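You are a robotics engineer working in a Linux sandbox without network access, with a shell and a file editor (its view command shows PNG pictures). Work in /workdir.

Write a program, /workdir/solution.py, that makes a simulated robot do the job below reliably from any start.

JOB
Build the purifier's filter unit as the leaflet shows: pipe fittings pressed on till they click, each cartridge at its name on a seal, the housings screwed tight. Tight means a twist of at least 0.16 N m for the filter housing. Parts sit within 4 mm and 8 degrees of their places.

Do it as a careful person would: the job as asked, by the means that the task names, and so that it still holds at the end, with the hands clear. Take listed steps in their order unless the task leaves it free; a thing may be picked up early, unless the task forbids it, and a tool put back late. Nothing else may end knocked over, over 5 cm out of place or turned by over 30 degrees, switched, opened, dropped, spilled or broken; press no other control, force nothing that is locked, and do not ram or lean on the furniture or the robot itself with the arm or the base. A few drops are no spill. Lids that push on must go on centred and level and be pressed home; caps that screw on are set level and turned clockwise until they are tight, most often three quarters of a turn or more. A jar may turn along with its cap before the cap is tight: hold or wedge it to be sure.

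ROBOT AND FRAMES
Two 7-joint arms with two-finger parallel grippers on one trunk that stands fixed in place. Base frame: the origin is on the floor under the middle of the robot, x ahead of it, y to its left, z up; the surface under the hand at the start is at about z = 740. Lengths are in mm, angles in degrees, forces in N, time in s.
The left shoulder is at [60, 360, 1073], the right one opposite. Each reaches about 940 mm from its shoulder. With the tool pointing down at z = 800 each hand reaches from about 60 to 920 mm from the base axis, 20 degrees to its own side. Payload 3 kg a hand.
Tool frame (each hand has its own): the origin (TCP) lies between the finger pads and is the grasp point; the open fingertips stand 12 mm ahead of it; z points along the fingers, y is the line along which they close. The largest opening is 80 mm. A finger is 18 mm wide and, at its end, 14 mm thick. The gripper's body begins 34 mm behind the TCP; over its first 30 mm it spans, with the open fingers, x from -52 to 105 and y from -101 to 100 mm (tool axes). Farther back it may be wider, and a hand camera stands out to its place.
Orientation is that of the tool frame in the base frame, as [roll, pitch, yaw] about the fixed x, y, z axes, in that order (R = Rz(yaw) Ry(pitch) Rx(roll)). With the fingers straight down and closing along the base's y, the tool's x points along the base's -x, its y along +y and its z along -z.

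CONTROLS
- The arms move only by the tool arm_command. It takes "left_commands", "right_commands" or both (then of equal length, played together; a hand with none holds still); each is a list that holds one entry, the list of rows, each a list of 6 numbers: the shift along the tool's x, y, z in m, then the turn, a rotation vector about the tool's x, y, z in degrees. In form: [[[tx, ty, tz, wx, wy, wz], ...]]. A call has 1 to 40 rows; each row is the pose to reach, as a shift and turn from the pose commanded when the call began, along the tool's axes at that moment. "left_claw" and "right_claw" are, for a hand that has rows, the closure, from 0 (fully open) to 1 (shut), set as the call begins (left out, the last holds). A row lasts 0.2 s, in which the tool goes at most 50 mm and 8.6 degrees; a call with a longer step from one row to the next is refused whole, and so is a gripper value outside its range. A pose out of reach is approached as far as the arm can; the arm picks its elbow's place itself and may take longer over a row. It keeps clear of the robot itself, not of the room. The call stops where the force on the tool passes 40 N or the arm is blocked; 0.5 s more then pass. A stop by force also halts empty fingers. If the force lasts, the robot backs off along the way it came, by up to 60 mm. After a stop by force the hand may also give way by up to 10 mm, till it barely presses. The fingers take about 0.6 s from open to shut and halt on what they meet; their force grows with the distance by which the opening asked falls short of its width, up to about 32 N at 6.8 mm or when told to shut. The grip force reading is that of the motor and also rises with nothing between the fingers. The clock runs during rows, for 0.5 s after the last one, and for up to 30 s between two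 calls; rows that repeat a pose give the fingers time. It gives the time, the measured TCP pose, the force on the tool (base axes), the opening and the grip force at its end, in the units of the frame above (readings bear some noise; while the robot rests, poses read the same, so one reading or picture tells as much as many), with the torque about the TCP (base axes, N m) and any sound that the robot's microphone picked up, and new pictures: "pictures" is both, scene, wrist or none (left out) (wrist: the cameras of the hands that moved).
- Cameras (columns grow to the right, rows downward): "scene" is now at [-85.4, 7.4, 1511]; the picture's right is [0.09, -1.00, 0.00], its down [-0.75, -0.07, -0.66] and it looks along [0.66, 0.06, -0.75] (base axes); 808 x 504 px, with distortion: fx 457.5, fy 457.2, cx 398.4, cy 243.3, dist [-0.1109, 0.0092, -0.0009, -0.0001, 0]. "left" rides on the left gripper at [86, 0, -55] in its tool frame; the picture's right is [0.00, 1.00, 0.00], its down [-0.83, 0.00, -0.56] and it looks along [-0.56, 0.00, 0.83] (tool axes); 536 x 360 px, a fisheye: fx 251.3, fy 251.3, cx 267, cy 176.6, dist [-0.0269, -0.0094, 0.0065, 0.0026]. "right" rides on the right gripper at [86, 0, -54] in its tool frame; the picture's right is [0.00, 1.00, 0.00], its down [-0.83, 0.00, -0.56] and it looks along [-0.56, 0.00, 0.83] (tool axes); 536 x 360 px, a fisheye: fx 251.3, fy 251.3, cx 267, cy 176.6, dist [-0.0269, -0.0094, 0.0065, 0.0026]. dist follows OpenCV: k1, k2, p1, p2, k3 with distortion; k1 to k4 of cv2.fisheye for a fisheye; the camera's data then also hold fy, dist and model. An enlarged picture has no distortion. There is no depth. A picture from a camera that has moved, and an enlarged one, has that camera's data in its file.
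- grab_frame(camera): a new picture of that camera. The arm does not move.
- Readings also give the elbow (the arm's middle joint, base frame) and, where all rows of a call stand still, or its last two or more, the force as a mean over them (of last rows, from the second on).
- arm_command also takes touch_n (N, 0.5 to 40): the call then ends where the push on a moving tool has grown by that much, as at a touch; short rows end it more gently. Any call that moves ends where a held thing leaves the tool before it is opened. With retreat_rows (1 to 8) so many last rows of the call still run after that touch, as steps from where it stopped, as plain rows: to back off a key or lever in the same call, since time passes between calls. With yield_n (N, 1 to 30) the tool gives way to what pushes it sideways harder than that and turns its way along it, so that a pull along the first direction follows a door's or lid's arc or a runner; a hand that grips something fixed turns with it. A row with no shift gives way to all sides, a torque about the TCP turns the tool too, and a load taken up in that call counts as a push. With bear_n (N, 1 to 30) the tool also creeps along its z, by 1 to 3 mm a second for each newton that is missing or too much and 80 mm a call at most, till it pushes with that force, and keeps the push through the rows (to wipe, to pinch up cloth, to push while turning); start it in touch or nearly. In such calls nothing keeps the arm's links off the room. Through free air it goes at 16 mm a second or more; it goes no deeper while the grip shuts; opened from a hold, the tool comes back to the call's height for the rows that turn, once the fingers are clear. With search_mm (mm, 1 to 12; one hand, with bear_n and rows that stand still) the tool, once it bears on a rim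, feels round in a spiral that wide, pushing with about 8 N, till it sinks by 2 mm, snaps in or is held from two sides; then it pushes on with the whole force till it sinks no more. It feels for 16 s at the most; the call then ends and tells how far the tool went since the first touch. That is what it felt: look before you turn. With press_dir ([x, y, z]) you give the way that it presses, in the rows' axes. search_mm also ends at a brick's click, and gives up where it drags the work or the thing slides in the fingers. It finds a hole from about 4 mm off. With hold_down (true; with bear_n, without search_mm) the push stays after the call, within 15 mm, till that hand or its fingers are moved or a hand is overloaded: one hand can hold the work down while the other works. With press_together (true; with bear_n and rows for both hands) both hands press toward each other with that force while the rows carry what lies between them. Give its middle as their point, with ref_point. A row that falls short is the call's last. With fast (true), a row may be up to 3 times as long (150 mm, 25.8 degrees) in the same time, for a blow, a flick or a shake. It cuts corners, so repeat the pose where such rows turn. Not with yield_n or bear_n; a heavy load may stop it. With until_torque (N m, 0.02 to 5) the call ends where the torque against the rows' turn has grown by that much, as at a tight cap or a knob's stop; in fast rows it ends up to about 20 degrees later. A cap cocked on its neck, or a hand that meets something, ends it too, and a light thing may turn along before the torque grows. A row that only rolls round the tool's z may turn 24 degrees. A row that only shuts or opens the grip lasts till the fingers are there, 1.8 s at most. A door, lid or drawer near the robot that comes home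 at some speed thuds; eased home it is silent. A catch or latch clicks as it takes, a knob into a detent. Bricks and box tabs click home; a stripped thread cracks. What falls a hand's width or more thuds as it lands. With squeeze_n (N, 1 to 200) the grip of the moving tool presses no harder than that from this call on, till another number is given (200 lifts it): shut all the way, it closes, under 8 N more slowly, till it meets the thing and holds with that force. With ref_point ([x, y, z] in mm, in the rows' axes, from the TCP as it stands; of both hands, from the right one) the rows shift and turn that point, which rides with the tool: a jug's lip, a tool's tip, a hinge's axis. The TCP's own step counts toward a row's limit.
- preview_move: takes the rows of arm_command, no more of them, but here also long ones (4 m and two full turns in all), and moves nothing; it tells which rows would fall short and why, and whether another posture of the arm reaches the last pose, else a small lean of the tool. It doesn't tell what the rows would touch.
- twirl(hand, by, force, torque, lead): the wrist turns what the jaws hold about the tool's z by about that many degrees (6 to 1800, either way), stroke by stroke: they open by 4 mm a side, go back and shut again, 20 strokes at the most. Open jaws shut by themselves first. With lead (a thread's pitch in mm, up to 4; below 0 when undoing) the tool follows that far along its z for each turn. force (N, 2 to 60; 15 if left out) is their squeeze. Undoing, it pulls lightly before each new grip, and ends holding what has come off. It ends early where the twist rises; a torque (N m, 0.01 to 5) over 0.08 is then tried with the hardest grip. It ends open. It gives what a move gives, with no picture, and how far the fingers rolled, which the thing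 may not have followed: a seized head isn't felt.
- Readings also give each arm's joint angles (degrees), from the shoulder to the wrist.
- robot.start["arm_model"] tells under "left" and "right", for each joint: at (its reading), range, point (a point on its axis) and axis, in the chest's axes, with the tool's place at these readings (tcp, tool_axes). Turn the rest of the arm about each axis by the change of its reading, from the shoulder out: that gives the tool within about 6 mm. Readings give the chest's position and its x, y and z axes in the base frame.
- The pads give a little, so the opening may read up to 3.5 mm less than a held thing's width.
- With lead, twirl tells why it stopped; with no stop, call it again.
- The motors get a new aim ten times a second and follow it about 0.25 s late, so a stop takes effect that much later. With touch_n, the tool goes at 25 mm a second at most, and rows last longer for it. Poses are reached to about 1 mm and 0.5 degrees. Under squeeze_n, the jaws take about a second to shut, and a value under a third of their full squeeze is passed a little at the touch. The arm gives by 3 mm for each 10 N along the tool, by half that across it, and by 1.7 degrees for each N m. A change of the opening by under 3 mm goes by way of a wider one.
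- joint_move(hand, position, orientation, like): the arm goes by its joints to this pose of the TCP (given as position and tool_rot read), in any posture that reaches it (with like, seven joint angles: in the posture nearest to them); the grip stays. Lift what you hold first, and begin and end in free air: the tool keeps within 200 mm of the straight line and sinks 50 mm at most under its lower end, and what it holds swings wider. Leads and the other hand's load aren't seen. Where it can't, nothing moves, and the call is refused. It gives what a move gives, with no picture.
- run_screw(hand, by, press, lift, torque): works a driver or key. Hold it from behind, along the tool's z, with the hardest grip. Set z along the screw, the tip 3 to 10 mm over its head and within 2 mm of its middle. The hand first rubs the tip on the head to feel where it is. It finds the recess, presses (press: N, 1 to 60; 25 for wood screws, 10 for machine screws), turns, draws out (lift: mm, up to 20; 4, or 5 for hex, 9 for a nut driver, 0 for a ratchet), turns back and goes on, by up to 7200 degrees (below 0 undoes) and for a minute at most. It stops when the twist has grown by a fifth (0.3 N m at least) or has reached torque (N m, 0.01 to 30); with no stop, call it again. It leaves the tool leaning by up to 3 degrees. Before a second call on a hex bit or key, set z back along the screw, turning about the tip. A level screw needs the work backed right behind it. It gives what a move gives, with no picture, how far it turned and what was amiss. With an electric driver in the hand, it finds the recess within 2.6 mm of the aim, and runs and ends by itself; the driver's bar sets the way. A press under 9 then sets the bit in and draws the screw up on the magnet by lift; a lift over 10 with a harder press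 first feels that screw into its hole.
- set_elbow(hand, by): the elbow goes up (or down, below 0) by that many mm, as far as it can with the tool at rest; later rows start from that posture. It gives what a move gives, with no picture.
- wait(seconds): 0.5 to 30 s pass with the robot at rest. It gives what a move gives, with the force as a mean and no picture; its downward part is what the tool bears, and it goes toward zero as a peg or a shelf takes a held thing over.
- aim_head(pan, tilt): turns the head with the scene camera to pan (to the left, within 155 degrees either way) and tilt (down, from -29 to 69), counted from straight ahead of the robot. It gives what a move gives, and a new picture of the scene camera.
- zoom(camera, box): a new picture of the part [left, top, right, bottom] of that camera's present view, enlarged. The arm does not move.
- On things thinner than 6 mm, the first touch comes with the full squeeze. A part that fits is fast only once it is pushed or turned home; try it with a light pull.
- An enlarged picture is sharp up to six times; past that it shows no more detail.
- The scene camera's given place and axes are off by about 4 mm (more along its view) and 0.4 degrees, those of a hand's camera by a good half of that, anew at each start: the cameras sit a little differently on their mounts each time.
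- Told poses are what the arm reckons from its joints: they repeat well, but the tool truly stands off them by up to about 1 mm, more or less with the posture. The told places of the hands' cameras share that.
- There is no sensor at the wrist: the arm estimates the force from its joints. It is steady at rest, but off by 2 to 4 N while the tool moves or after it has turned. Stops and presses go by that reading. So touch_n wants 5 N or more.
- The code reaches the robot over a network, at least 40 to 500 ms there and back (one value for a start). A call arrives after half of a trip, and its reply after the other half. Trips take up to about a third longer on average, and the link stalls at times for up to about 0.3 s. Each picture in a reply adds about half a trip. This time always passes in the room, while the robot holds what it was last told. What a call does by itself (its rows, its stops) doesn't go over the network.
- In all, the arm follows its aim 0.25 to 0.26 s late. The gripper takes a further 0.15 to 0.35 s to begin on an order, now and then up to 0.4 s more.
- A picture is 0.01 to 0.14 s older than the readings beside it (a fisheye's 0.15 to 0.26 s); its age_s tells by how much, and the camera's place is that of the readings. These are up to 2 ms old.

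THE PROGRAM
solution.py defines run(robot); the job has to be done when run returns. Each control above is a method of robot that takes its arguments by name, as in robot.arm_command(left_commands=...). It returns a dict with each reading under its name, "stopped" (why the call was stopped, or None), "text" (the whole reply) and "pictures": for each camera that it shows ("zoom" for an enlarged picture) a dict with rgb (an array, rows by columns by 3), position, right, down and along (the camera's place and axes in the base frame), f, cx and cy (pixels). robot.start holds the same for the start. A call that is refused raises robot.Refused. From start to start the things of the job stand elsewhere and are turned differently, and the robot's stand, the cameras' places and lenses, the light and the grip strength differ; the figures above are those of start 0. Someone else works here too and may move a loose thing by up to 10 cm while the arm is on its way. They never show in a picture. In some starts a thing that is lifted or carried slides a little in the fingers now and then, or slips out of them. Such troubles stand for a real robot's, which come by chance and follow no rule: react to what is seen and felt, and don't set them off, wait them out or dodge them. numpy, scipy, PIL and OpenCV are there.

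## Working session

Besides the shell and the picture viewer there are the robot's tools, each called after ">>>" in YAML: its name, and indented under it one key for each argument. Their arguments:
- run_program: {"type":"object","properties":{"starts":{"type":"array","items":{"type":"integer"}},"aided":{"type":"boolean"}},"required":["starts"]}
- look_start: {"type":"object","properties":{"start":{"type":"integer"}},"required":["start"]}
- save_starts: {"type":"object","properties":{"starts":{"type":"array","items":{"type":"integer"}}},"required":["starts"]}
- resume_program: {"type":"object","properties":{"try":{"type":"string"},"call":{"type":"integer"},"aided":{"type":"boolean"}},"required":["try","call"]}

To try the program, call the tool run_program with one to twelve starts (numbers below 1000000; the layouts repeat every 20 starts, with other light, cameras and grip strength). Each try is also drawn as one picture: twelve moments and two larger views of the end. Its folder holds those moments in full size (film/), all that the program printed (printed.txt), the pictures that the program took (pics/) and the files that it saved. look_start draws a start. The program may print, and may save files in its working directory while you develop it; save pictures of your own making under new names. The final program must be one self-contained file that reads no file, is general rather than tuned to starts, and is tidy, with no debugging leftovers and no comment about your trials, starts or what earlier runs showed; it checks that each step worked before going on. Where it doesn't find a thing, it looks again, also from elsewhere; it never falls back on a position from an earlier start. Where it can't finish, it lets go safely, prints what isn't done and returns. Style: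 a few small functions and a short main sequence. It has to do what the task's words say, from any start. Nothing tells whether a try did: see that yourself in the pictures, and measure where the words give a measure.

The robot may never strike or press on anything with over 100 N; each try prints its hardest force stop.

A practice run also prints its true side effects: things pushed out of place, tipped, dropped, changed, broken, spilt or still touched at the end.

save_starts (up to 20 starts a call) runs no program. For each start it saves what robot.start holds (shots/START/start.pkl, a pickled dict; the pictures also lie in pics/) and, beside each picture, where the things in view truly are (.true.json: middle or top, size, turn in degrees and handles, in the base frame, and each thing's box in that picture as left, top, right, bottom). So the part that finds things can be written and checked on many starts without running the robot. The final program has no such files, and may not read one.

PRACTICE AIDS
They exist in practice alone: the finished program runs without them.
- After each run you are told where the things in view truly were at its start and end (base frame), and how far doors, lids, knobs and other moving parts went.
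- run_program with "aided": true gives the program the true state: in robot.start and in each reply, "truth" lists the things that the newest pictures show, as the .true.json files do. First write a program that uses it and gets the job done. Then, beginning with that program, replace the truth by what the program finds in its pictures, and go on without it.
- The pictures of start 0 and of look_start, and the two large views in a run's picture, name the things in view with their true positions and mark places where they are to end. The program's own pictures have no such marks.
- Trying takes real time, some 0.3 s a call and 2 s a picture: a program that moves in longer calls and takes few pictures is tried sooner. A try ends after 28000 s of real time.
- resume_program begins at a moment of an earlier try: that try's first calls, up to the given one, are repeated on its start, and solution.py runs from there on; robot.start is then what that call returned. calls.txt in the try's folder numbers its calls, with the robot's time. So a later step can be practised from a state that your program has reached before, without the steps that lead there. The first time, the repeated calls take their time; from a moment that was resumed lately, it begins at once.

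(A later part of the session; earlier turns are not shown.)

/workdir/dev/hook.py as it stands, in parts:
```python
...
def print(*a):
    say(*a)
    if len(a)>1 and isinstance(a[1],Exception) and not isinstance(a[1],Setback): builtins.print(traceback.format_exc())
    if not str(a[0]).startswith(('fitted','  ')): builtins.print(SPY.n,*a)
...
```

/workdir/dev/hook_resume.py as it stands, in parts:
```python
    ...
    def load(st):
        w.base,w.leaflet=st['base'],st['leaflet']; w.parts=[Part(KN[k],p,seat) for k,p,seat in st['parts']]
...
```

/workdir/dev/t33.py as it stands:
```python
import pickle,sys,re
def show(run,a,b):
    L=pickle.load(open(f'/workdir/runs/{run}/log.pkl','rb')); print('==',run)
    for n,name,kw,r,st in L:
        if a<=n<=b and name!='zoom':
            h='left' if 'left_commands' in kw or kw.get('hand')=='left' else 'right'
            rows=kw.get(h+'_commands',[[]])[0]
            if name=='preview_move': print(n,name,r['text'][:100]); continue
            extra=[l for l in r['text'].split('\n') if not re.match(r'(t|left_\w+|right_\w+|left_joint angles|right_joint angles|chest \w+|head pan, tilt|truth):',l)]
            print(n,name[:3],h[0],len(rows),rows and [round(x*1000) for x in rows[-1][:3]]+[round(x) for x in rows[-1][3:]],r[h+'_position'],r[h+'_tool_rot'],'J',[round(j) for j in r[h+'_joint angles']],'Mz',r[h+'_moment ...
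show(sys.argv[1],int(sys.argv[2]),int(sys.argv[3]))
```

```bash
cd /workdir && python3 dev/t33.py 018_start218 599 662 60 | cut -c1-200; awk -F'[][ ]' '$2>=644 && $2<=670' runs/018_start218/dev.txt | cut -c1-200
```

```text
== 018_start218
599 arm l 4 [0, 0, 20, 0, 0, 0] [713.0, 133.0, 895.1] [179.8, -0.1, 120.9] J [8, 37, 13, 93, -10, 52, -34] Mz 0.06 left joints allow a turn about the tool's z of: [190.0, -180
600 arm l 6 [0, 0, 0, 0, 0, 0] [713.1, 133.0, 895.1] [179.8, -0.1, 120.9] J [8, 37, 13, 93, -10, 52, -34] Mz -0.01 left_mean force: [-3.03, 0.48, 5.98] right_mean force: [1.7,
601 arm l 1 [0, 0, 0, 0, 0, 0] [713.0, 133.0, 895.2] [179.8, -0.1, 120.9] J [8, 37, 13, 93, -10, 51, -34] Mz 0.0 left_mean force: [-0.6, -0.67, -0.31] right_mean force: [2.0
602 arm l 4 [0, 0, -30, 0, 0, 0] [712.9, 132.8, 921.2] [179.8, -0.1, 120.9] J [8, 35, 13, 92, -10, 54, -34] Mz -0.07 left joints allow a turn about the tool's z of: [190.0, -180
603 arm l 2 [0, 0, -4, 0, 0, 0] [713.0, 132.9, 925.4] [179.8, -0.1, 120.9] J [8, 34, 13, 92, -10, 54, -34] Mz -0.07 left joints allow a turn about the tool's z of: [190.0, -180
605 arm l 2 [-2, 0, 0, 0, 0, 0] [714.1, 131.0, 925.3] [-179.8, -0.3, 120.9] J [8, 35, 13, 91, -9, 55, -34] Mz -0.09 left joints allow a turn about the tool's z of: [190.0, -180
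606 arm l 7 [0, 0, 31, 0, 0, 0] [714.4, 131.2, 894.1] [-179.8, -0.3, 120.9] J [8, 38, 13, 92, -10, 52, -34] Mz 0.42 left joints allow a turn about the tool's z of: [190.0, -180
607 arm l 1 [0, 0, 0, 0, 0, 0] [714.5, 131.2, 894.3] [-179.8, -0.3, 120.9] J [8, 38, 13, 92, -10, 52, -34] Mz 0.36 left_mean force: [-0.69, -0.66, -1.72] right_mean force: [1.
608 arm l 2 [1, 0, 0, 0, 0, 0] [714.1, 132.2, 894.3] [179.9, 0.4, 120.9] J [8, 37, 13, 93, -10, 51, -34] Mz 0.17 left joints allow a turn about the tool's z of: [190.0, -180
609 arm l 7 [0, 0, 0, 0, 0, -135] [713.3, 132.0, 894.1] [-179.8, -0.2, -104.1] J [28, 37, -11, 93, 9, 51, 90] Mz -0.16 left joints allow a turn about the tool's z of: [330.0, -50.
610 arm l 1 [0, 0, 0, 0, 0, 0] [712.8, 131.9, 894.2] [-179.6, -0.1, -104.2] J [28, 37, -11, 93, 8, 51, 90] Mz -0.35 left_mean force: [-8.36, 4.38, 1.67] right_mean force: [2.1,
611 arm l 19 [0, 0, 0, 0, 0, 280] [712.6, 133.5, 893.0] [-179.7, 0.1, 121.9] J [8, 37, 13, 93, -10, 51, -33] Mz 0.2 left joints allow a turn about the tool's z of: [190.0, -180
612 arm l 1 [0, 0, 0, 0, 0, 0] [712.6, 133.5, 893.1] [-179.7, 0.1, 121.9] J [8, 37, 13, 93, -10, 51, -33] Mz 0.13 left_mean force: [-1.69, -0.98, 0.05] right_mean force: [0.9
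613 arm l 2 [-2, 0, 0, 0, 0, 0] [713.9, 131.5, 893.2] [-179.7, 0.1, 121.9] J [8, 37, 13, 92, -10, 52, -33] Mz 0.25 left joints allow a turn about the tool's z of: [190.0, -180
614 arm l 1 [0, 0, 0, 0, 0, 0] [713.6, 131.7, 893.3] [-179.8, -0.1, 121.9] J [8, 37, 13, 92, -10, 52, -33] Mz 0.1 left_mean force: [-3.04, -1.24, -0.77] right_mean force: [2.
615 arm l 10 [0, 0, 0, 0, 0, 146] [713.0, 131.5, 893.1] [-179.8, -0.1, 88.2] J [4, 38, 19, 92, -15, 52, -64] Mz 0.29 left joints allow a turn about the tool's z of: [160.0, -210
616 arm l 1 [0, 0, 0, 0, 0, 0] [713.0, 131.5, 893.0] [-179.9, -0.1, 88.2] J [4, 38, 19, 92, -15, 52, -64] Mz 0.17 left_mean force: [0.72, 0.35, -2.16] right_mean force: [2.92
617 arm l 4 [0, 0, -30, 0, 0, 0] [713.0, 131.7, 923.0] [-179.9, -0.1, 88.2] J [3, 36, 20, 92, -14, 55, -65] Mz 0.04 left joints allow a turn about the tool's z of: [160.0, -200
619 arm l 24 [456, -398, -126, 0, 0, -92] [332.2, 601.7, 1050.1] [-179.7, 0.0, 179.6] J [-35, -32, -6, 153, -3, 59, -39] Mz 0.02 left joints allow a turn about the tool's z of: [220.0, -210
620 arm l 2 [2, -2, 0, 0, 0, 0] [330.6, 600.4, 1050.2] [179.7, -0.1, -179.9] J [-36, -32, -6, 153, -4, 59, -38] Mz -0.09 left joints allow a turn about the tool's z of: [220.0, -210
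622 arm l 24 [-384, -468, 123, 0, 0, 0] [715.6, 133.1, 924.3] [179.8, -0.1, -179.9] J [0, 37, 23, 91, -17, 56, 29] Mz -0.03 left joints allow a turn about the tool's z of: [260.0, -100
623 arm l 2 [0, 0, 7, 0, 0, 0] [715.2, 134.2, 917.7] [-179.7, 0.0, -179.9] J [0, 37, 23, 92, -17, 55, 28] Mz 0.09 left joints allow a turn about the tool's z of: [260.0, -100
625 arm l 2 [0, -1, 0, 0, 0, 0] [715.3, 132.5, 918.0] [179.8, 0.0, -179.9] J [0, 37, 23, 91, -17, 55, 29] Mz 0.07 left joints allow a turn about the tool's z of: [260.0, -100
626 arm l 5 [0, 0, 24, 0, 0, 0] [715.6, 132.9, 894.2] [179.8, 0.0, -179.9] J [1, 39, 22, 92, -18, 53, 29] Mz 0.04 left joints allow a turn about the tool's z of: [260.0, -120
627 arm l 1 [0, 0, 0, 0, 0, 0] [715.6, 132.9, 894.3] [179.8, 0.0, -179.9] J [1, 39, 22, 92, -18, 53, 29] Mz -0.03 left_mean force: [0.76, -0.16, 1.93] right_mean force: [2.53
628 arm l 2 [0, 0, 0, 0, 0, 0] [714.8, 132.4, 894.2] [-179.7, 0.0, -179.9] J [0, 39, 23, 92, -17, 52, 29] Mz -0.05 left joints allow a turn about the tool's z of: [260.0, -120
629 arm l 4 [0, 0, 0, 0, 0, -76] [714.8, 131.9, 894.3] [-179.9, 0.0, -103.7] J [13, 37, 8, 92, -6, 51, 99] Mz -0.42 left joints allow a turn about the tool's z of: [330.0, -50.
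630 arm l 1 [0, 0, 0, 0, 0, 0] [713.2, 132.4, 893.7] [-179.9, 0.1, -104.1] J [13, 37, 8, 93, -6, 51, 99] Mz -0.39 left_mean force: [-8.6, 3.11, 4.44] right_mean force: [1.41,
631 arm l 19 [0, 0, 0, 0, 0, 280] [713.1, 132.9, 892.6] [-179.9, 0.1, 120.0] J [-5, 41, 30, 92, -24, 54, -28] Mz 0.26 left joints allow a turn about the tool's z of: [200.0, -180
632 arm l 1 [0, 0, 0, 0, 0, 0] [713.2, 132.9, 892.6] [-180.0, 0.1, 119.9] J [-5, 41, 30, 92, -24, 54, -28] Mz 0.26 left_mean force: [3.01, 0.4, 0.68] right_mean force: [2.01, 
633 arm l 2 [-1, 2, 0, 0, 0, 0] [716.0, 132.9, 893.5] [179.9, -0.4, 119.9] J [-5, 41, 29, 91, -24, 54, -28] Mz 0.1 left joints allow a turn about the tool's z of: [200.0, -180
634 arm l 1 [0, 0, 0, 0, 0, 0] [713.8, 131.5, 893.0] [179.9, -0.4, 119.8] J [-5, 41, 29, 91, -24, 54, -27] Mz 0.1 left_mean force: [-1.85, -0.29, -0.01] right_mean force: [2.
635 arm l 10 [0, 0, 0, 0, 0, 144] [712.0, 132.4, 892.1] [180.0, 0.2, 9.3] J [-17, 48, 46, 91, -38, 59, -130] Mz 0.56 left joints allow a turn about the tool's z of: [90.0, -290.
636 arm l 1 [0, 0, 0, 0, 0, 0] [712.1, 131.6, 890.8] [180.0, 0.2, 9.3] J [-17, 48, 46, 91, -38, 59, -130] Mz 0.43 left_mean force: [4.09, -0.25, -0.2] right_mean force: [3.23
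637 arm l 2 [3, -1, -2, 0, 0, 0] [716.6, 133.6, 893.2] [180.0, 0.2, 9.3] J [-17, 48, 46, 90, -38, 59, -131] Mz 0.42 left joints allow a turn about the tool's z of: [80.0, -290.
638 arm l 12 [0, 0, 0, 0, 0, -247] [716.5, 132.8, 893.1] [179.9, -0.1, -103.6] J [17, 37, 3, 92, -2, 51, 97] Mz -0.31 left joints allow a turn about the tool's z of: [330.0, -50.
639 arm l 1 [0, 0, 0, 0, 0, 0] [714.5, 133.5, 892.8] [179.8, 0.0, -103.9] J [17, 37, 3, 92, -2, 51, 96] Mz -0.32 left_mean force: [-6.83, 3.66, 2.44] right_mean force: [1.24
640 arm l 19 [0, 0, 0, 0, 0, 280] [713.6, 131.2, 891.4] [-179.8, 0.0, 106.8] J [-4, 40, 28, 92, -22, 53, -42] Mz 0.07 left joints allow a turn about the tool's z of: [180.0, -200
641 arm l 1 [0, 0, 0, 0, 0, 0] [713.6, 131.2, 891.3] [-179.8, 0.0, 106.8] J [-4, 40, 28, 92, -22, 53, -42] Mz 0.15 left_mean force: [-1.18, 0.47, 0.08] right_mean force: [0.66
642 arm l 2 [1, 2, -1, 0, 0, 0] [715.8, 133.1, 891.4] [-179.8, 0.0, 106.8] J [-4, 41, 28, 91, -22, 54, -42] Mz 0.11 left joints allow a turn about the tool's z of: [180.0, -200
643 arm l 1 [0, 0, 0, 0, 0, 0] [713.5, 132.0, 890.9] [180.0, 0.1, 106.7] J [-4, 40, 28, 92, -22, 53, -42] Mz 0.18 left_mean force: [-3.4, -0.08, 0.53] right_mean force: [1.32
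644 arm l 9 [0, 0, 0, 0, 0, 131] [713.0, 132.5, 889.8] [179.8, 0.2, -9.8] J [-17, 48, 45, 91, -38, 58, -150] Mz 0.12 left joints allow a turn about the tool's z of: [60.0, -310.
645 arm l 1 [0, 0, 0, 0, 0, 0] [713.9, 132.9, 890.0] [179.9, 0.2, -10.1] J [-17, 48, 45, 90, -38, 58, -150] Mz 0.25 left_mean force: [1.73, -0.81, -1.51] right_mean force: [1.9
646 arm l 2 [1, 0, 0, 0, 0, 0] [714.8, 132.9, 890.0] [179.9, 0.2, -10.1] J [-17, 48, 45, 90, -38, 59, -150] Mz 0.31 left joints allow a turn about the tool's z of: [60.0, -310.
647 arm l 13 [0, 0, 0, 0, 0, -266] [715.1, 132.5, 890.8] [179.9, -0.2, -103.9] J [20, 37, -1, 92, 1, 51, 94] Mz -0.36 left joints allow a turn about the tool's z of: [330.0, -50.
648 arm l 1 [0, 0, 0, 0, 0, 0] [713.4, 133.2, 890.3] [179.7, 0.0, -104.2] J [20, 37, -1, 92, 1, 51, 94] Mz -0.28 left_mean force: [-9.22, 3.23, 4.26] right_mean force: [2.36
649 arm l 19 [0, 0, 0, 0, 0, 280] [713.1, 131.6, 889.0] [179.8, -0.1, 87.4] J [-3, 40, 27, 92, -22, 53, -61] Mz 0.22 left joints allow a turn about the tool's z of: [160.0, -220
650 arm l 1 [0, 0, 0, 0, 0, 0] [713.1, 131.6, 889.0] [179.8, -0.1, 87.3] J [-3, 40, 27, 92, -22, 53, -61] Mz 0.15 left_mean force: [4.3, 0.57, 0.32] right_mean force: [1.04, 
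651 arm l 2 [1, 2, 0, 0, 0, 0] [715.4, 133.2, 889.0] [179.8, -0.1, 87.3] J [-3, 41, 27, 92, -22, 53, -61] Mz 0.18 left joints allow a turn about the tool's z of: [160.0, -220
652 arm l 1 [0, 0, 0, 0, 0, 0] [713.9, 132.6, 889.0] [-179.9, -0.1, 87.2] J [-3, 41, 27, 92, -22, 53, -61] Mz 0.34 left_mean force: [-1.67, 0.61, -0.07] right_mean force: [0.9
653 arm l 8 [0, 0, 0, 0, 0, 111] [715.1, 134.0, 888.2] [179.9, -0.1, 31.8] J [-10, 44, 36, 91, -30, 55, -112] Mz 0.24 left joints allow a turn about the tool's z of: [110.0, -270
654 arm l 1 [0, 0, 0, 0, 0, 0] [715.2, 134.0, 888.2] [179.9, -0.1, 31.8] J [-10, 44, 36, 91, -30, 55, -112] Mz 0.35 left_mean force: [3.6, 0.25, -1.75] right_mean force: [1.55,
655 arm l 2 [0, 1, 0, 0, 0, 0] [714.1, 132.4, 888.3] [180.0, -0.1, 31.4] J [-10, 44, 36, 91, -30, 55, -113] Mz 0.44 left joints allow a turn about the tool's z of: [110.0, -270
656 arm l 11 [0, 0, 0, 0, 0, -224] [714.4, 132.7, 888.2] [179.9, -0.1, -103.7] J [23, 37, -5, 92, 4, 51, 93] Mz -0.22 left joints allow a turn about the tool's z of: [330.0, -50.
657 arm l 1 [0, 0, 0, 0, 0, 0] [713.2, 132.6, 888.2] [179.8, 0.0, -104.0] J [23, 37, -5, 93, 4, 51, 93] Mz -0.39 left_mean force: [-5.33, 3.74, 2.8] right_mean force: [2.7, 
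658 arm l 19 [0, 0, 0, 0, 0, 280] [713.3, 132.7, 887.8] [179.9, 0.2, -133.8] J [19, 37, 0, 93, 0, 50, 66] Mz -0.42 left joints allow a turn about the tool's z of: [300.0, -80.
659 arm l 1 [0, 0, 0, 0, 0, 0] [713.0, 132.2, 887.5] [179.9, 0.2, -133.8] J [19, 37, 0, 93, 0, 50, 66] Mz -0.3 left_mean force: [-1.03, 1.31, 2.23] right_mean force: [2.56
660 arm l 4 [0, 0, -30, 0, 0, 0] [712.6, 132.3, 917.6] [179.9, 0.2, -133.8] J [19, 34, 0, 92, 0, 53, 66] Mz -0.4 left joints allow a turn about the tool's z of: [300.0, -60.
662 arm l 24 [-73, 600, -131, 0, 0, 46] [330.3, 599.7, 1050.2] [-179.9, 0.1, -180.0] J [-12, -36, -28, 153, -18, 62, -26] Mz -0.02 left joints allow a turn about the tool's z of: [220.0, -210
[644 1179s]   call {'bear_n': 6, 'until_torque': 0.3} [713.0, 132.5, 889.8] [-1.7, -0.9, 0.4] 33.0 stopped in row 9 (left hand): the torque grew by the amount asked; the comm []
[649 1190s]   call {'bear_n': 6, 'until_torque': 0.3} [713.1, 131.6, 889.0] [3.7, 1.3, 0.6] 32.9 stopped in row 12 (left hand): the torque grew by the amount asked; the com []
[653 1196s]   call {'bear_n': 6, 'until_torque': 0.3} [715.1, 134.0, 888.2] [7.6, -0.6, -0.7] 32.9 stopped in row 6 (left hand): the torque grew by the amount asked; the comm []
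[658 1206s]   call {'bear_n': 6, 'until_torque': 0.3} [713.3, 132.7, 887.8] [0.1, 2.5, 3.2] 32.9 stopped in row 4 (left hand): the torque grew by the amount asked; the comm []
[661 1209s]    seat housing [-0.7 -0.2 -0.1] 0.77
[661 1209s] fitted: housing
[664 1216s] PICK housing right [ 923. -167.] -> [400. -10. 740.] grip 121/33 cost 75 tilt 40 yaw 30->90
```

```bash
cd /workdir; cat > dev/t34.py <<'E'
import pickle,sys,re,glob,numpy as np
wrap=lambda a:(a+180)%360-180
for d in sorted(sum([glob.glob('/workdir/runs/'+p+'*') for p in sys.argv[1:]],[])):
    L=pickle.load(open(d+'/log.pkl','rb')); cur=[]; prev=None
    def flush():
        if cur: print(d[-3:],cur[0][0],'tot %4.0f'%sum(c[1] for c in cur),' '.join('%3.0f%s(%+.2f z%.1f)'%(c[1],'*' if c[2] else ' ',c[3],c[4]-800) for c in cur))
        cur.clear()
    for n,name,kw,r,st in L:
        if name=='arm_command' and 'until_torque' in kw:
            h='left' if 'left_commands' in kw else 'right'
            want=kw[h+'_commands'][0][-1][5]; a=-wrap(r[h+'_tool_rot'][2]-prev[h+'_tool_rot'][2])%360
            if a>340: a-=360
            cur.append((h[0],a,bool(r['stopped']),r[h+'_moment'][2]-prev[h+'_moment'][2],r[h+'_position'][2]))
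        if name=='preview_move': flush()
        if 'left_position' in r: prev=r
    flush()
E
python3 dev/t34.py 018
```

```text
202 l tot  903 194*(+0.66 z92.5)  85 (+0.05 z91.6) 208*(+0.62 z90.1) 201*(+0.63 z88.5) 189*(+0.61 z87.4)  25*(-0.42 z87.3)
202 l tot  898 135*(+0.81 z93.8) 123*(+0.14 z93.1) 134*(+0.81 z92.3) 146 (-0.06 z91.6)  76*(+0.36 z91.7)  70*(+0.15 z91.0)  53*(+0.31 z90.6)  80 (+0.16 z90.0)  75*(-0.28 z88.9)   5*(-0.19 z89.4)
202 l tot  927 280 (+0.58 z92.0) 280 (+0.78 z90.4) 280 (+0.47 z88.4)  65*(+0.28 z86.5)  22*(+0.15 z86.6)
202 r tot  914 281 (+0.10 z92.5) 280 (+0.01 z91.4) 281 (-0.01 z90.7)  61*(+0.01 z90.3)  11*(-0.09 z90.9)
205 l tot  914 280 (-0.33 z93.4) 280 (-0.49 z91.4) 280 (-0.36 z89.5)  71*(-0.19 z88.4)   3*(+0.05 z89.3)
205 l tot 1135 280 (-0.46 z91.6) 280 (-0.43 z89.5) 280 (-0.29 z87.5) 280 (-0.51 z86.6)   2*(+0.06 z87.1)  12*(-0.21 z88.1)
205 l tot 1151 280 (-0.25 z93.5) 280 (-0.25 z91.4) 280 (-0.47 z89.8) 279 (-0.06 z86.7)   6*(+0.11 z86.9)  25*(-0.25 z86.6)
205 l tot  919 280 (-0.30 z92.2) 280 (-0.31 z90.7) 280 (-0.43 z88.6)  63*(-0.16 z88.2)  16*(-0.16 z88.2)
206 l tot  895 280 (-0.31 z93.1) 280 (-0.24 z91.7) 280 (-0.38 z89.8)  50*(+0.13 z88.9)   5*(+0.10 z88.6)
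206 l tot  931 280 (-0.21 z92.3) 280 (-0.44 z90.8) 280 (-0.16 z89.4)  71*(-0.22 z88.9)  19*(-0.21 z88.7)
206 l tot  918 280 (-0.28 z92.4) 280 (-0.35 z90.3) 281 (-0.35 z88.7)  68*(-0.18 z87.8)   8*(+0.11 z87.9)
206 r tot  912 280 (-0.46 z93.0) 280 (-0.54 z90.9) 280 (-0.45 z90.0)  62*(-0.02 z89.5)   9*(+0.08 z89.7)
209 l tot  915 280 (-0.10 z92.9) 280 (-0.20 z91.4) 280 (-0.16 z88.7)  61*(+0.00 z88.6)  14*(-0.03 z88.4)
209 l tot  913 280 (-0.23 z93.1) 280 (-0.12 z91.1) 280 (-0.21 z89.2)  62*(-0.17 z88.4)  10*(+0.12 z89.2)
209 r tot  902 280 (-0.13 z92.7) 280 (-0.04 z91.2) 280 (-0.02 z89.3)  54*(+0.01 z89.1)   7*(+0.07 z89.5)
209 r tot  914 280 (+0.04 z92.6) 280 (-0.03 z90.4) 280 (-0.14 z87.6)  63*(-0.05 z86.7)  10*(-0.07 z87.5)
210 l tot  931 280 (-0.72 z92.4) 280 (-0.70 z89.8) 280 (-0.52 z87.2)  73*(-0.28 z86.6)  17*(-0.18 z86.4)
210 l tot  908 280 (-0.66 z91.2) 280 (-0.64 z89.5) 280 (-0.57 z87.4)  62*(-0.23 z87.0)   5*(+0.19 z87.0)
210 l tot  949 280 (-0.76 z92.3) 280 (-0.67 z90.3) 280 (-0.68 z88.4)  96*(-0.36 z88.0)  13*(-0.13 z87.7)
210 r tot  899 228*(+0.34 z92.6) 236*(+0.23 z90.7) 235*(+0.26 z89.2) 192*(+0.26 z87.8)   7*(+0.10 z87.7)
211 l tot  915 280 (+0.27 z91.6) 280 (+0.15 z89.6) 280 (-0.01 z87.6)  61*(+0.12 z86.9)  13*(-0.08 z87.8)
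211 l tot  915 280 (+0.07 z91.1) 280 (+0.09 z88.8) 280 (+0.04 z86.4)  64*(-0.12 z85.5)  10*(-0.02 z86.8)
211 r tot  914 280 (-0.30 z92.5) 280 (+0.11 z91.0) 281 (+0.01 z88.5)  61*(+0.06 z88.2)  12*(+0.10 z88.7)
211 r tot  902 281 (-0.43 z93.2) 280 (-0.53 z89.9) 281 (-0.38 z92.7)  56*(-0.15 z93.6)   4*(-0.14 z93.4)
212 l tot  909 205*(+1.08 z92.9) 195*(+1.05 z92.1)  85 (+0.14 z91.7) 194*(+0.99 z90.8)  86 (+0.04 z90.9) 140*(+0.57 z89.6)   4*(+0.09 z90.3)
212 l tot  900 211*(+1.13 z93.4) 210*(+1.11 z92.3) 200*(+1.15 z91.0)  80 (+0.01 z90.6) 183*(+0.96 z89.7)  17*(-0.02 z89.7)
212 r tot  918 280 (-0.39 z92.7) 280 (-0.35 z90.7) 280 (-0.30 z89.1)  66*(-0.09 z89.0)  12*(+0.07 z89.6)
212 r tot  917 280 (-0.30 z92.9) 280 (-0.47 z91.8) 281 (-0.30 z90.0)  56*(+0.10 z89.9)  19*(-0.21 z89.9)
213 l tot  908 276*(+0.41 z93.6) 280 (+0.31 z92.0) 242*(+0.14 z90.8) 105*(+0.05 z90.0)   6*(+0.02 z90.6)
213 l tot  905 280 (-0.05 z93.0)  95*(+0.25 z93.0) 185 (+0.23 z91.7) 142*(+0.49 z91.3) 138 (-0.02 z90.8)  60*(+0.07 z91.3)   6*(+0.10 z92.5)
213 r tot  912 236*(+0.65 z92.9) 226*(+0.45 z91.2) 222*(+0.78 z89.8) 202*(+0.61 z88.5)  25*(+0.29 z88.2)
213 r tot  900 180*(+0.33 z93.8)  49*(+0.28 z93.4) 181*(+0.43 z92.2)  50*(+0.21 z92.0) 187*(+0.55 z90.8)  74*(+0.42 z90.2) 162*(+0.47 z89.8)  17*(+0.04 z89.8)
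214 l tot 1138 280 (-0.48 z91.5) 280 (-0.58 z88.7) 280 (-0.47 z86.5) 280 (-0.28 z82.2)  16*(-0.21 z95.0)   1*(+0.03 z95.0)
214 l tot  915 280 (-0.50 z91.5) 280 (-0.44 z89.2) 281 (-0.34 z87.2)  65*(-0.10 z86.5)  10*(-0.11 z87.4)
214 l tot 1132 280 (-0.44 z91.6) 280 (-0.54 z89.6) 280 (-0.40 z87.5) 279 (+0.02 z86.5)   1*(+0.05 z87.0)  10*(-0.04 z87.6)
214 r tot  909 280 (+0.39 z92.3) 158*(+0.27 z91.5) 122 (+0.16 z90.6) 245*(+0.23 z89.0)  88*(+0.32 z88.1)  16*(+0.08 z87.5)
215 l tot  945 280 (+0.71 z93.2) 280 (+0.48 z91.0) 281 (+0.68 z88.7)  82*(+0.11 z88.5)  22*(+0.14 z88.7)
215 l tot  918 215*(+0.75 z93.3) 280 (+0.80 z91.4) 273*(+0.54 z90.1) 138*(+0.59 z89.1)  12*(-0.14 z89.3)
215 r tot  906 223*(+0.27 z92.5) 209*(+0.27 z91.3) 198*(+0.38 z89.9)  82*(+0.33 z90.5) 170*(+0.06 z89.6)  25*(-0.36 z89.3)
215 r tot  920 259*(+0.39 z93.2) 259*(+0.51 z91.6) 242*(+0.31 z90.0) 142*(+0.16 z89.8)  18*(-0.15 z89.9)
216 l tot  914 280 (+0.02 z93.1) 280 (-0.03 z90.8) 280 (-0.09 z88.7)  65*(+0.09 z88.0)  10*(-0.12 z88.5)
216 l tot  903 280 (-0.16 z92.9) 280 (-0.10 z90.7) 280 (+0.01 z88.1)  52*(+0.16 z87.7)  12*(-0.01 z87.9)
216 l tot  910 279 (-0.03 z92.5) 280 (-0.04 z90.6) 280 (+0.10 z88.6)  65*(-0.14 z88.6)   6*(-0.05 z88.3)
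216 r tot  914 187*(+0.62 z93.2)  50*(+0.20 z93.1) 173*(+0.09 z91.8)  72*(+0.30 z92.1) 191*(+0.42 z90.7)  78*(+0.25 z89.8) 146*(+0.14 z89.2)  18*(+0.28 z88.4)
218 r tot  914 280 (-0.07 z92.5) 281 (+0.07 z90.6) 280 (+0.06 z89.2)  63*(-0.15 z89.1)  10*(+0.26 z88.8)
218 l tot  894 191*(+0.73 z92.0)  89 (-0.17 z91.8) 208*(+0.69 z90.9) 216*(+0.63 z89.7) 182*(+0.35 z88.5)   8*(+0.14 z88.0)
218 l tot  933 134*(+0.55 z93.0)  34*(+0.19 z93.1) 136*(+0.65 z92.6) 110*(+0.46 z92.1) 149*(+0.39 z91.4) 116*(-0.06 z89.8) 168*(+0.50 z89.0)  55*(-0.10 z88.2)  30*(-0.03 z87.8)
218 l tot  897 218*(+0.69 z92.6) 166*(+0.74 z90.9) 114 (+0.13 z90.3) 217*(+0.72 z88.9) 176*(+0.42 z87.7)   6*(+0.44 z87.6)
```

```bash
cd /workdir && cat > dev/t35.py <<'E'
import pickle,sys,re,glob,numpy as np
wrap=lambda a:(a+180)%360-180
out=[]
for d in sorted(sum([glob.glob('/workdir/runs/'+p+'*') for p in sys.argv[1:]],[])):
    L=pickle.load(open(d+'/log.pkl','rb')); cur=[]; prev=None; row=[]
    def hs(r,h):
        c=[t for t in r.get('truth',[]) if 'housing' in t['name'] and np.hypot(*(np.array(t['centre'][:2])-r[h+'_position'][:2]))<10]
        b=[t for t in r.get('truth',[]) if 'base' in t['name']]
        return c[0]['yaw']-b[0]['yaw'] if c and b else np.nan
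    def flush():
        if cur:
            hand=sum(c[0] for c in cur); 
            true=sum((lambda x: x-360 if x>340 else x)((c[1]-c[2])%360) for c in cur); row.append('%4.0f/%4.0f(%+.0f)'%(hand,true,wrap(cur[-1][1]-cur[-1][2])*-1*-1)); out.append(true)
        cur.clear()
    for n,name,kw,r,st in L:
        if name=='arm_command' and 'until_torque' in kw:
            h='left' if 'left_commands' in kw else 'right'
            a=-wrap(r[h+'_tool_rot'][2]-prev[h+'_tool_rot'][2])%360
            if a>340: a-=360
            cur.append((a,hs(prev,h),hs(r,h)))
        if name=='preview_move': flush()
        if 'left_position' in r: prev=r
    flush(); print(d[-3:],'  '.join(row))
print(np.sort(out))
E
python3 dev/t35.py 018 015_start10; grep -h "seat housing" runs/018*/dev.txt | sed 's/.*\[//; s/\].*//' | awk '{print $3}' | sort -n | tr '\n' ' '
```

```text
101  906/ 893(-3)   915/ 890(-3)   906/ 889(-8)   904/ 897(+7)
104  903/ 893(-1)   915/ 889(-1)   918/ 892(+2)   914/ 897(+3)
108  921/ 902(+7)   919/ 894(+2)   935/ 891(+2)   908/ 888(-3)
202  903/ 897(+19)   898/ 894(+1)   927/ 886(-1)   914/ 893(+4)
205  914/ 890(-5)  1135/ 894(+3)  1151/ 893(+3)   919/ 899(+10)
206  895/ 890(+0)   931/ 892(+2)   918/ 889(-5)   912/ 888(-1)
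209  915/ 888(+2)   913/ 887(-4)   902/ 895(+7)   914/ 894(+4)
210  931/ 896(+11)   908/ 887(-4)   949/ 895(+4)   899/ 893(+2)
211  915/ 891(+1)   915/ 891(-1)   914/ 887(-4)   902/ 893(+1)
212  909/ 892(-1)   900/ 891(+8)   918/ 890(-2)   917/ 891(+6)
213  908/ 894(+5)   905/ 891(+0)   912/ 885(-1)   900/ 893(+11)
214 1138/ 896(+0)   915/ 895(+6)  1132/ 887(-4)   909/ 892(+4)
215  945/ 891(-1)   918/ 896(+5)   906/ 900(+19)   920/ 890(+3)
216  914/ 895(+3)   903/ 889(-2)   910/ 893(+1)   914/ 892(+4)
218  914/ 889(-4)   894/ 885(+1)   933/ 890(+0)   897/ 890(-1)
[885. 885. 886. 887. 887. 887. 887. 888. 888. 888. 889. 889. 889. 889.
 889. 890. 890. 890. 890. 890. 890. 890. 891. 891. 891. 891. 891. 891.
 891. 892. 892. 892. 892. 892. 893. 893. 893. 893. 893. 893. 893. 893.
 894. 894. 894. 894. 894. 895. 895. 895. 895. 896. 896. 896. 897. 897.
 897. 899. 900. 902.]
-1.6 -1.4 -1.4 -1.3 -1.1 -1. -0.9 -0.9 -0.9 -0.9 -0.8 -0.8 -0.8 -0.7 -0.7 -0.7 -0.6 -0.5 -0.5 -0.5 -0.5 -0.4 -0.4 -0.4 -0.4 -0.4 -0.3 -0.3 -0.3 -0.3 -0.3 -0.2 -0.2 -0.2 -0.2 -0.2 -0.2 -0.1 -0.1 -0.1 -0.1 -0. 0.1 0.2 0.2 0.2 0.3 0.8 5.5 
```

```bash
cd /workdir && cat > dev/t36.py <<'E'
import pickle,sys,re,glob,numpy as np
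wrap=lambda a:(a+180)%360-180
fin=[]
for d in sorted(sum([glob.glob('/workdir/runs/'+p+'*') for p in sys.argv[1:]],[])):
    L=pickle.load(open(d+'/log.pkl','rb')); pos=None
    def hs(r,p):
        c=[t for t in r.get('truth',[]) if 'housing' in t['name'] and np.hypot(*(np.array(t['centre'][:2])-p[:2]))<10]
        b=[t for t in r.get('truth',[]) if 'base' in t['name']]
        return c[0]['yaw']-b[0]['yaw'] if c and b else None
    def flush():
        print(d[-3:],' '.join(seq[-9:]),'| end',tot); fin.append(tot)
    prev=None
    for n,name,kw,r,st in L:
        if name=='arm_command' and 'until_torque' in kw and pos is None:
            h='left' if 'left_commands' in kw else 'right'; pos=np.array(r[h+'_position']); y=hs(prev,pos); tot=0; seq=[]; hy=prev[h+'_tool_rot'][2]
        if pos is not None and name=='preview_move': flush(); pos=None
        if pos is not None and name=='arm_command' and hs(r,pos) is not None:
            y2=hs(r,pos); dlt=(y-y2)%360; tot+=dlt-360*(dlt>320); y=y2
            tag='T' if 'until_torque' in kw else {None:'m',1.0:'s'}.get(kw.get(h+'_claw'),'o')
            seq.append('%s%d'%(tag,tot)+('[%+.0f]'%wrap(hy-r[h+'_tool_rot'][2]) if tag=='T' else '')); hy=r[h+'_tool_rot'][2]
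        if 'left_position' in r: prev=r
    if pos is not None: flush()
print(np.sort(fin))
E
python3 dev/t36.py 018_start20 018_start21[0-3] | cut -c1-150
```

```text
202 m689 s689 T878[-171] o878 m878 s878 T897[+25] o897 m897 | end 897.0
202 m818 s818 T893[+75] o893 m893 s893 T894[+5] o894 m894 | end 894.0
202 T887[+65] o887 m887 s887 T886[+22] o887 m887 o887 o887 | end 887.0
202 T890[+61] o890 m890 s890 T894[+11] o894 m894 o894 o894 | end 894.0
205 m841 s841 T896[+71] o896 m896 s896 T891[+3] o891 m891 | end 891.0
205 m900 s900 T891[+2] o891 m891 s891 T894[+12] o894 m894 | end 894.0
205 m900 s900 T891[+6] o891 m891 s891 T894[+25] o894 m894 | end 894.0
205 T889[+63] o889 m889 s889 T899[+16] o899 m899 o899 o899 | end 899.0
206 m840 s840 T890[+50] o890 m890 s890 T890[+5] o890 m890 | end 890.0
206 m841 s841 T890[+71] o890 m890 s890 T892[+19] o892 m892 | end 892.0
206 T894[+68] o894 m894 s894 T889[+8] o889 m889 o889 o889 | end 889.0
206 T890[+62] o890 m890 s890 T889[+9] o889 m889 o889 o889 | end 889.0
209 m841 s841 T887[+60] o887 m887 s887 T889[+14] o889 m889 | end 889.0
209 T893[+62] o893 m893 s893 T889[+10] o889 m889 o889 o889 | end 889.0
209 m842 s842 T888[+54] o888 m888 s888 T895[+7] o895 m895 | end 895.0
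209 T890[+63] o890 m890 s890 T894[+10] o894 m894 o894 o894 | end 894.0
210 m841 s841 T885[+74] o886 m886 s886 T897[+17] o897 m897 | end 897.0
210 m841 s841 T891[+62] o891 m891 s891 T887[+5] o887 m887 | end 887.0
210 T891[+96] o891 m891 s891 T895[+13] o895 m895 o895 o895 | end 895.0
210 T888[-168] o888 m888 s888 T890[+7] o890 m890 o890 o890 | end 890.0
211 m842 s842 T891[+61] o891 m891 s891 T892[+13] o892 m892 | end 892.0
211 T892[+64] o892 m892 s892 T891[+10] o891 m891 o891 o891 | end 891.0
211 m841 m841 T891[-0] m891 m891 m891 T887[+0] m887 m887 | end 887.0
211 T892[+56] o892 m892 s892 T893[+4] o893 m893 o893 o893 | end 893.0
212 m765 s764 T894[+140] o894 m894 s894 T893[+4] o893 m893 | end 893.0
212 T883[-177] o883 m883 s883 T891[+17] o891 m891 o891 o891 | end 891.0
212 m840 s840 T892[+66] o892 m892 s892 T890[+12] o890 m890 | end 890.0
212 T886[+56] o887 m887 s887 T893[+19] o893 m893 o893 o893 | end 893.0
213 m798 s798 T889[+105] o889 m889 s889 T894[+6] o894 m894 | end 894.0
213 T891[+60] o891 m891 s891 T891[+6] o891 m891 o891 o891 | end 891.0
213 s684 T887[-158] o887 m887 m887 s887 T886[+25] o886 m886 | end 886.0
213 T882[+162] o882 m882 s882 T893[+17] o893 m893 o893 o893 | end 893.0
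[886. 887. 887. 887. 889. 889. 889. 889. 890. 890. 890. 891. 891. 891.
 891. 892. 892. 893. 893. 893. 893. 894. 894. 894. 894. 894. 894. 895.
 895. 897. 897. 899.]
```

```bash
cd /workdir && cat > dev/t37.py <<'E'
import pickle,sys,re,glob,numpy as np
wrap=lambda a:(a+180)%360-180
free=[];slip=[];stop=[];by=[]
for d in sorted(sum([glob.glob('/workdir/runs/'+p+'*') for p in sys.argv[1:]],[])):
    L=[e for e in pickle.load(open(d+'/log.pkl','rb'))]; tot=0
    B=lambda r:[t['yaw'] for t in r.get('truth',[]) if 'base' in t['name']] or [np.nan]
    for i,(n,name,kw,r,st) in enumerate(L):
        if name=='preview_move': tot=0
        if name=='arm_command' and 'until_torque' in kw:
            h='left' if 'left_commands' in kw else 'right'; p=L[i-1][3]; q=L[i+1][3]
            a=-wrap(r[h+'_tool_rot'][2]-p[h+'_tool_rot'][2])%360; tot+=a-360*(a>340)
            e=(round(wrap(r[h+'_tool_rot'][2]-q[h+'_tool_rot'][2]),1),round(r[h+'_moment'][2]-q[h+'_moment'][2],2))
            (free if tot<870 else stop if r['stopped'] else slip).append(e)
            if tot>870: by.append(B(q)[0]-B(p)[0])
            if tot>870 and not r['stopped']: print(d[-3:],n,e,'grip',r[h+'_gripper_force'],'base',B(q)[0]-B(p)[0])
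for nm,x in(('free',free),('stop',stop)):
    x=np.array(x); print(nm,len(x),np.percentile(x,[0,2,25,50,75,98,100],axis=0).T.round(2))
print(np.unique(by,return_counts=True))
E
python3 dev/t37.py 018 015_start10 014_start{47,57,63}
```

```text
205 554 (0.0, 0.13) grip 21.5 base 0.0
205 614 (0.0, 0.45) grip 21.8 base 0.0
214 515 (0.6, 0.36) grip 23.7 base -1.0
214 642 (0.9, 0.53) grip 24.1 base -1.0
free 241 [[-0.5  -0.3   0.    0.    0.1   0.3   0.6 ]
 [-0.23 -0.14 -0.03  0.    0.04  0.13  0.19]]
stop 144 [[-0.6  -0.5  -0.02  0.    0.    0.5   0.6 ]
 [-0.29 -0.25 -0.1  -0.03  0.03  0.24  0.35]]
(array([-1.,  0.]), array([  4, 144]))
```

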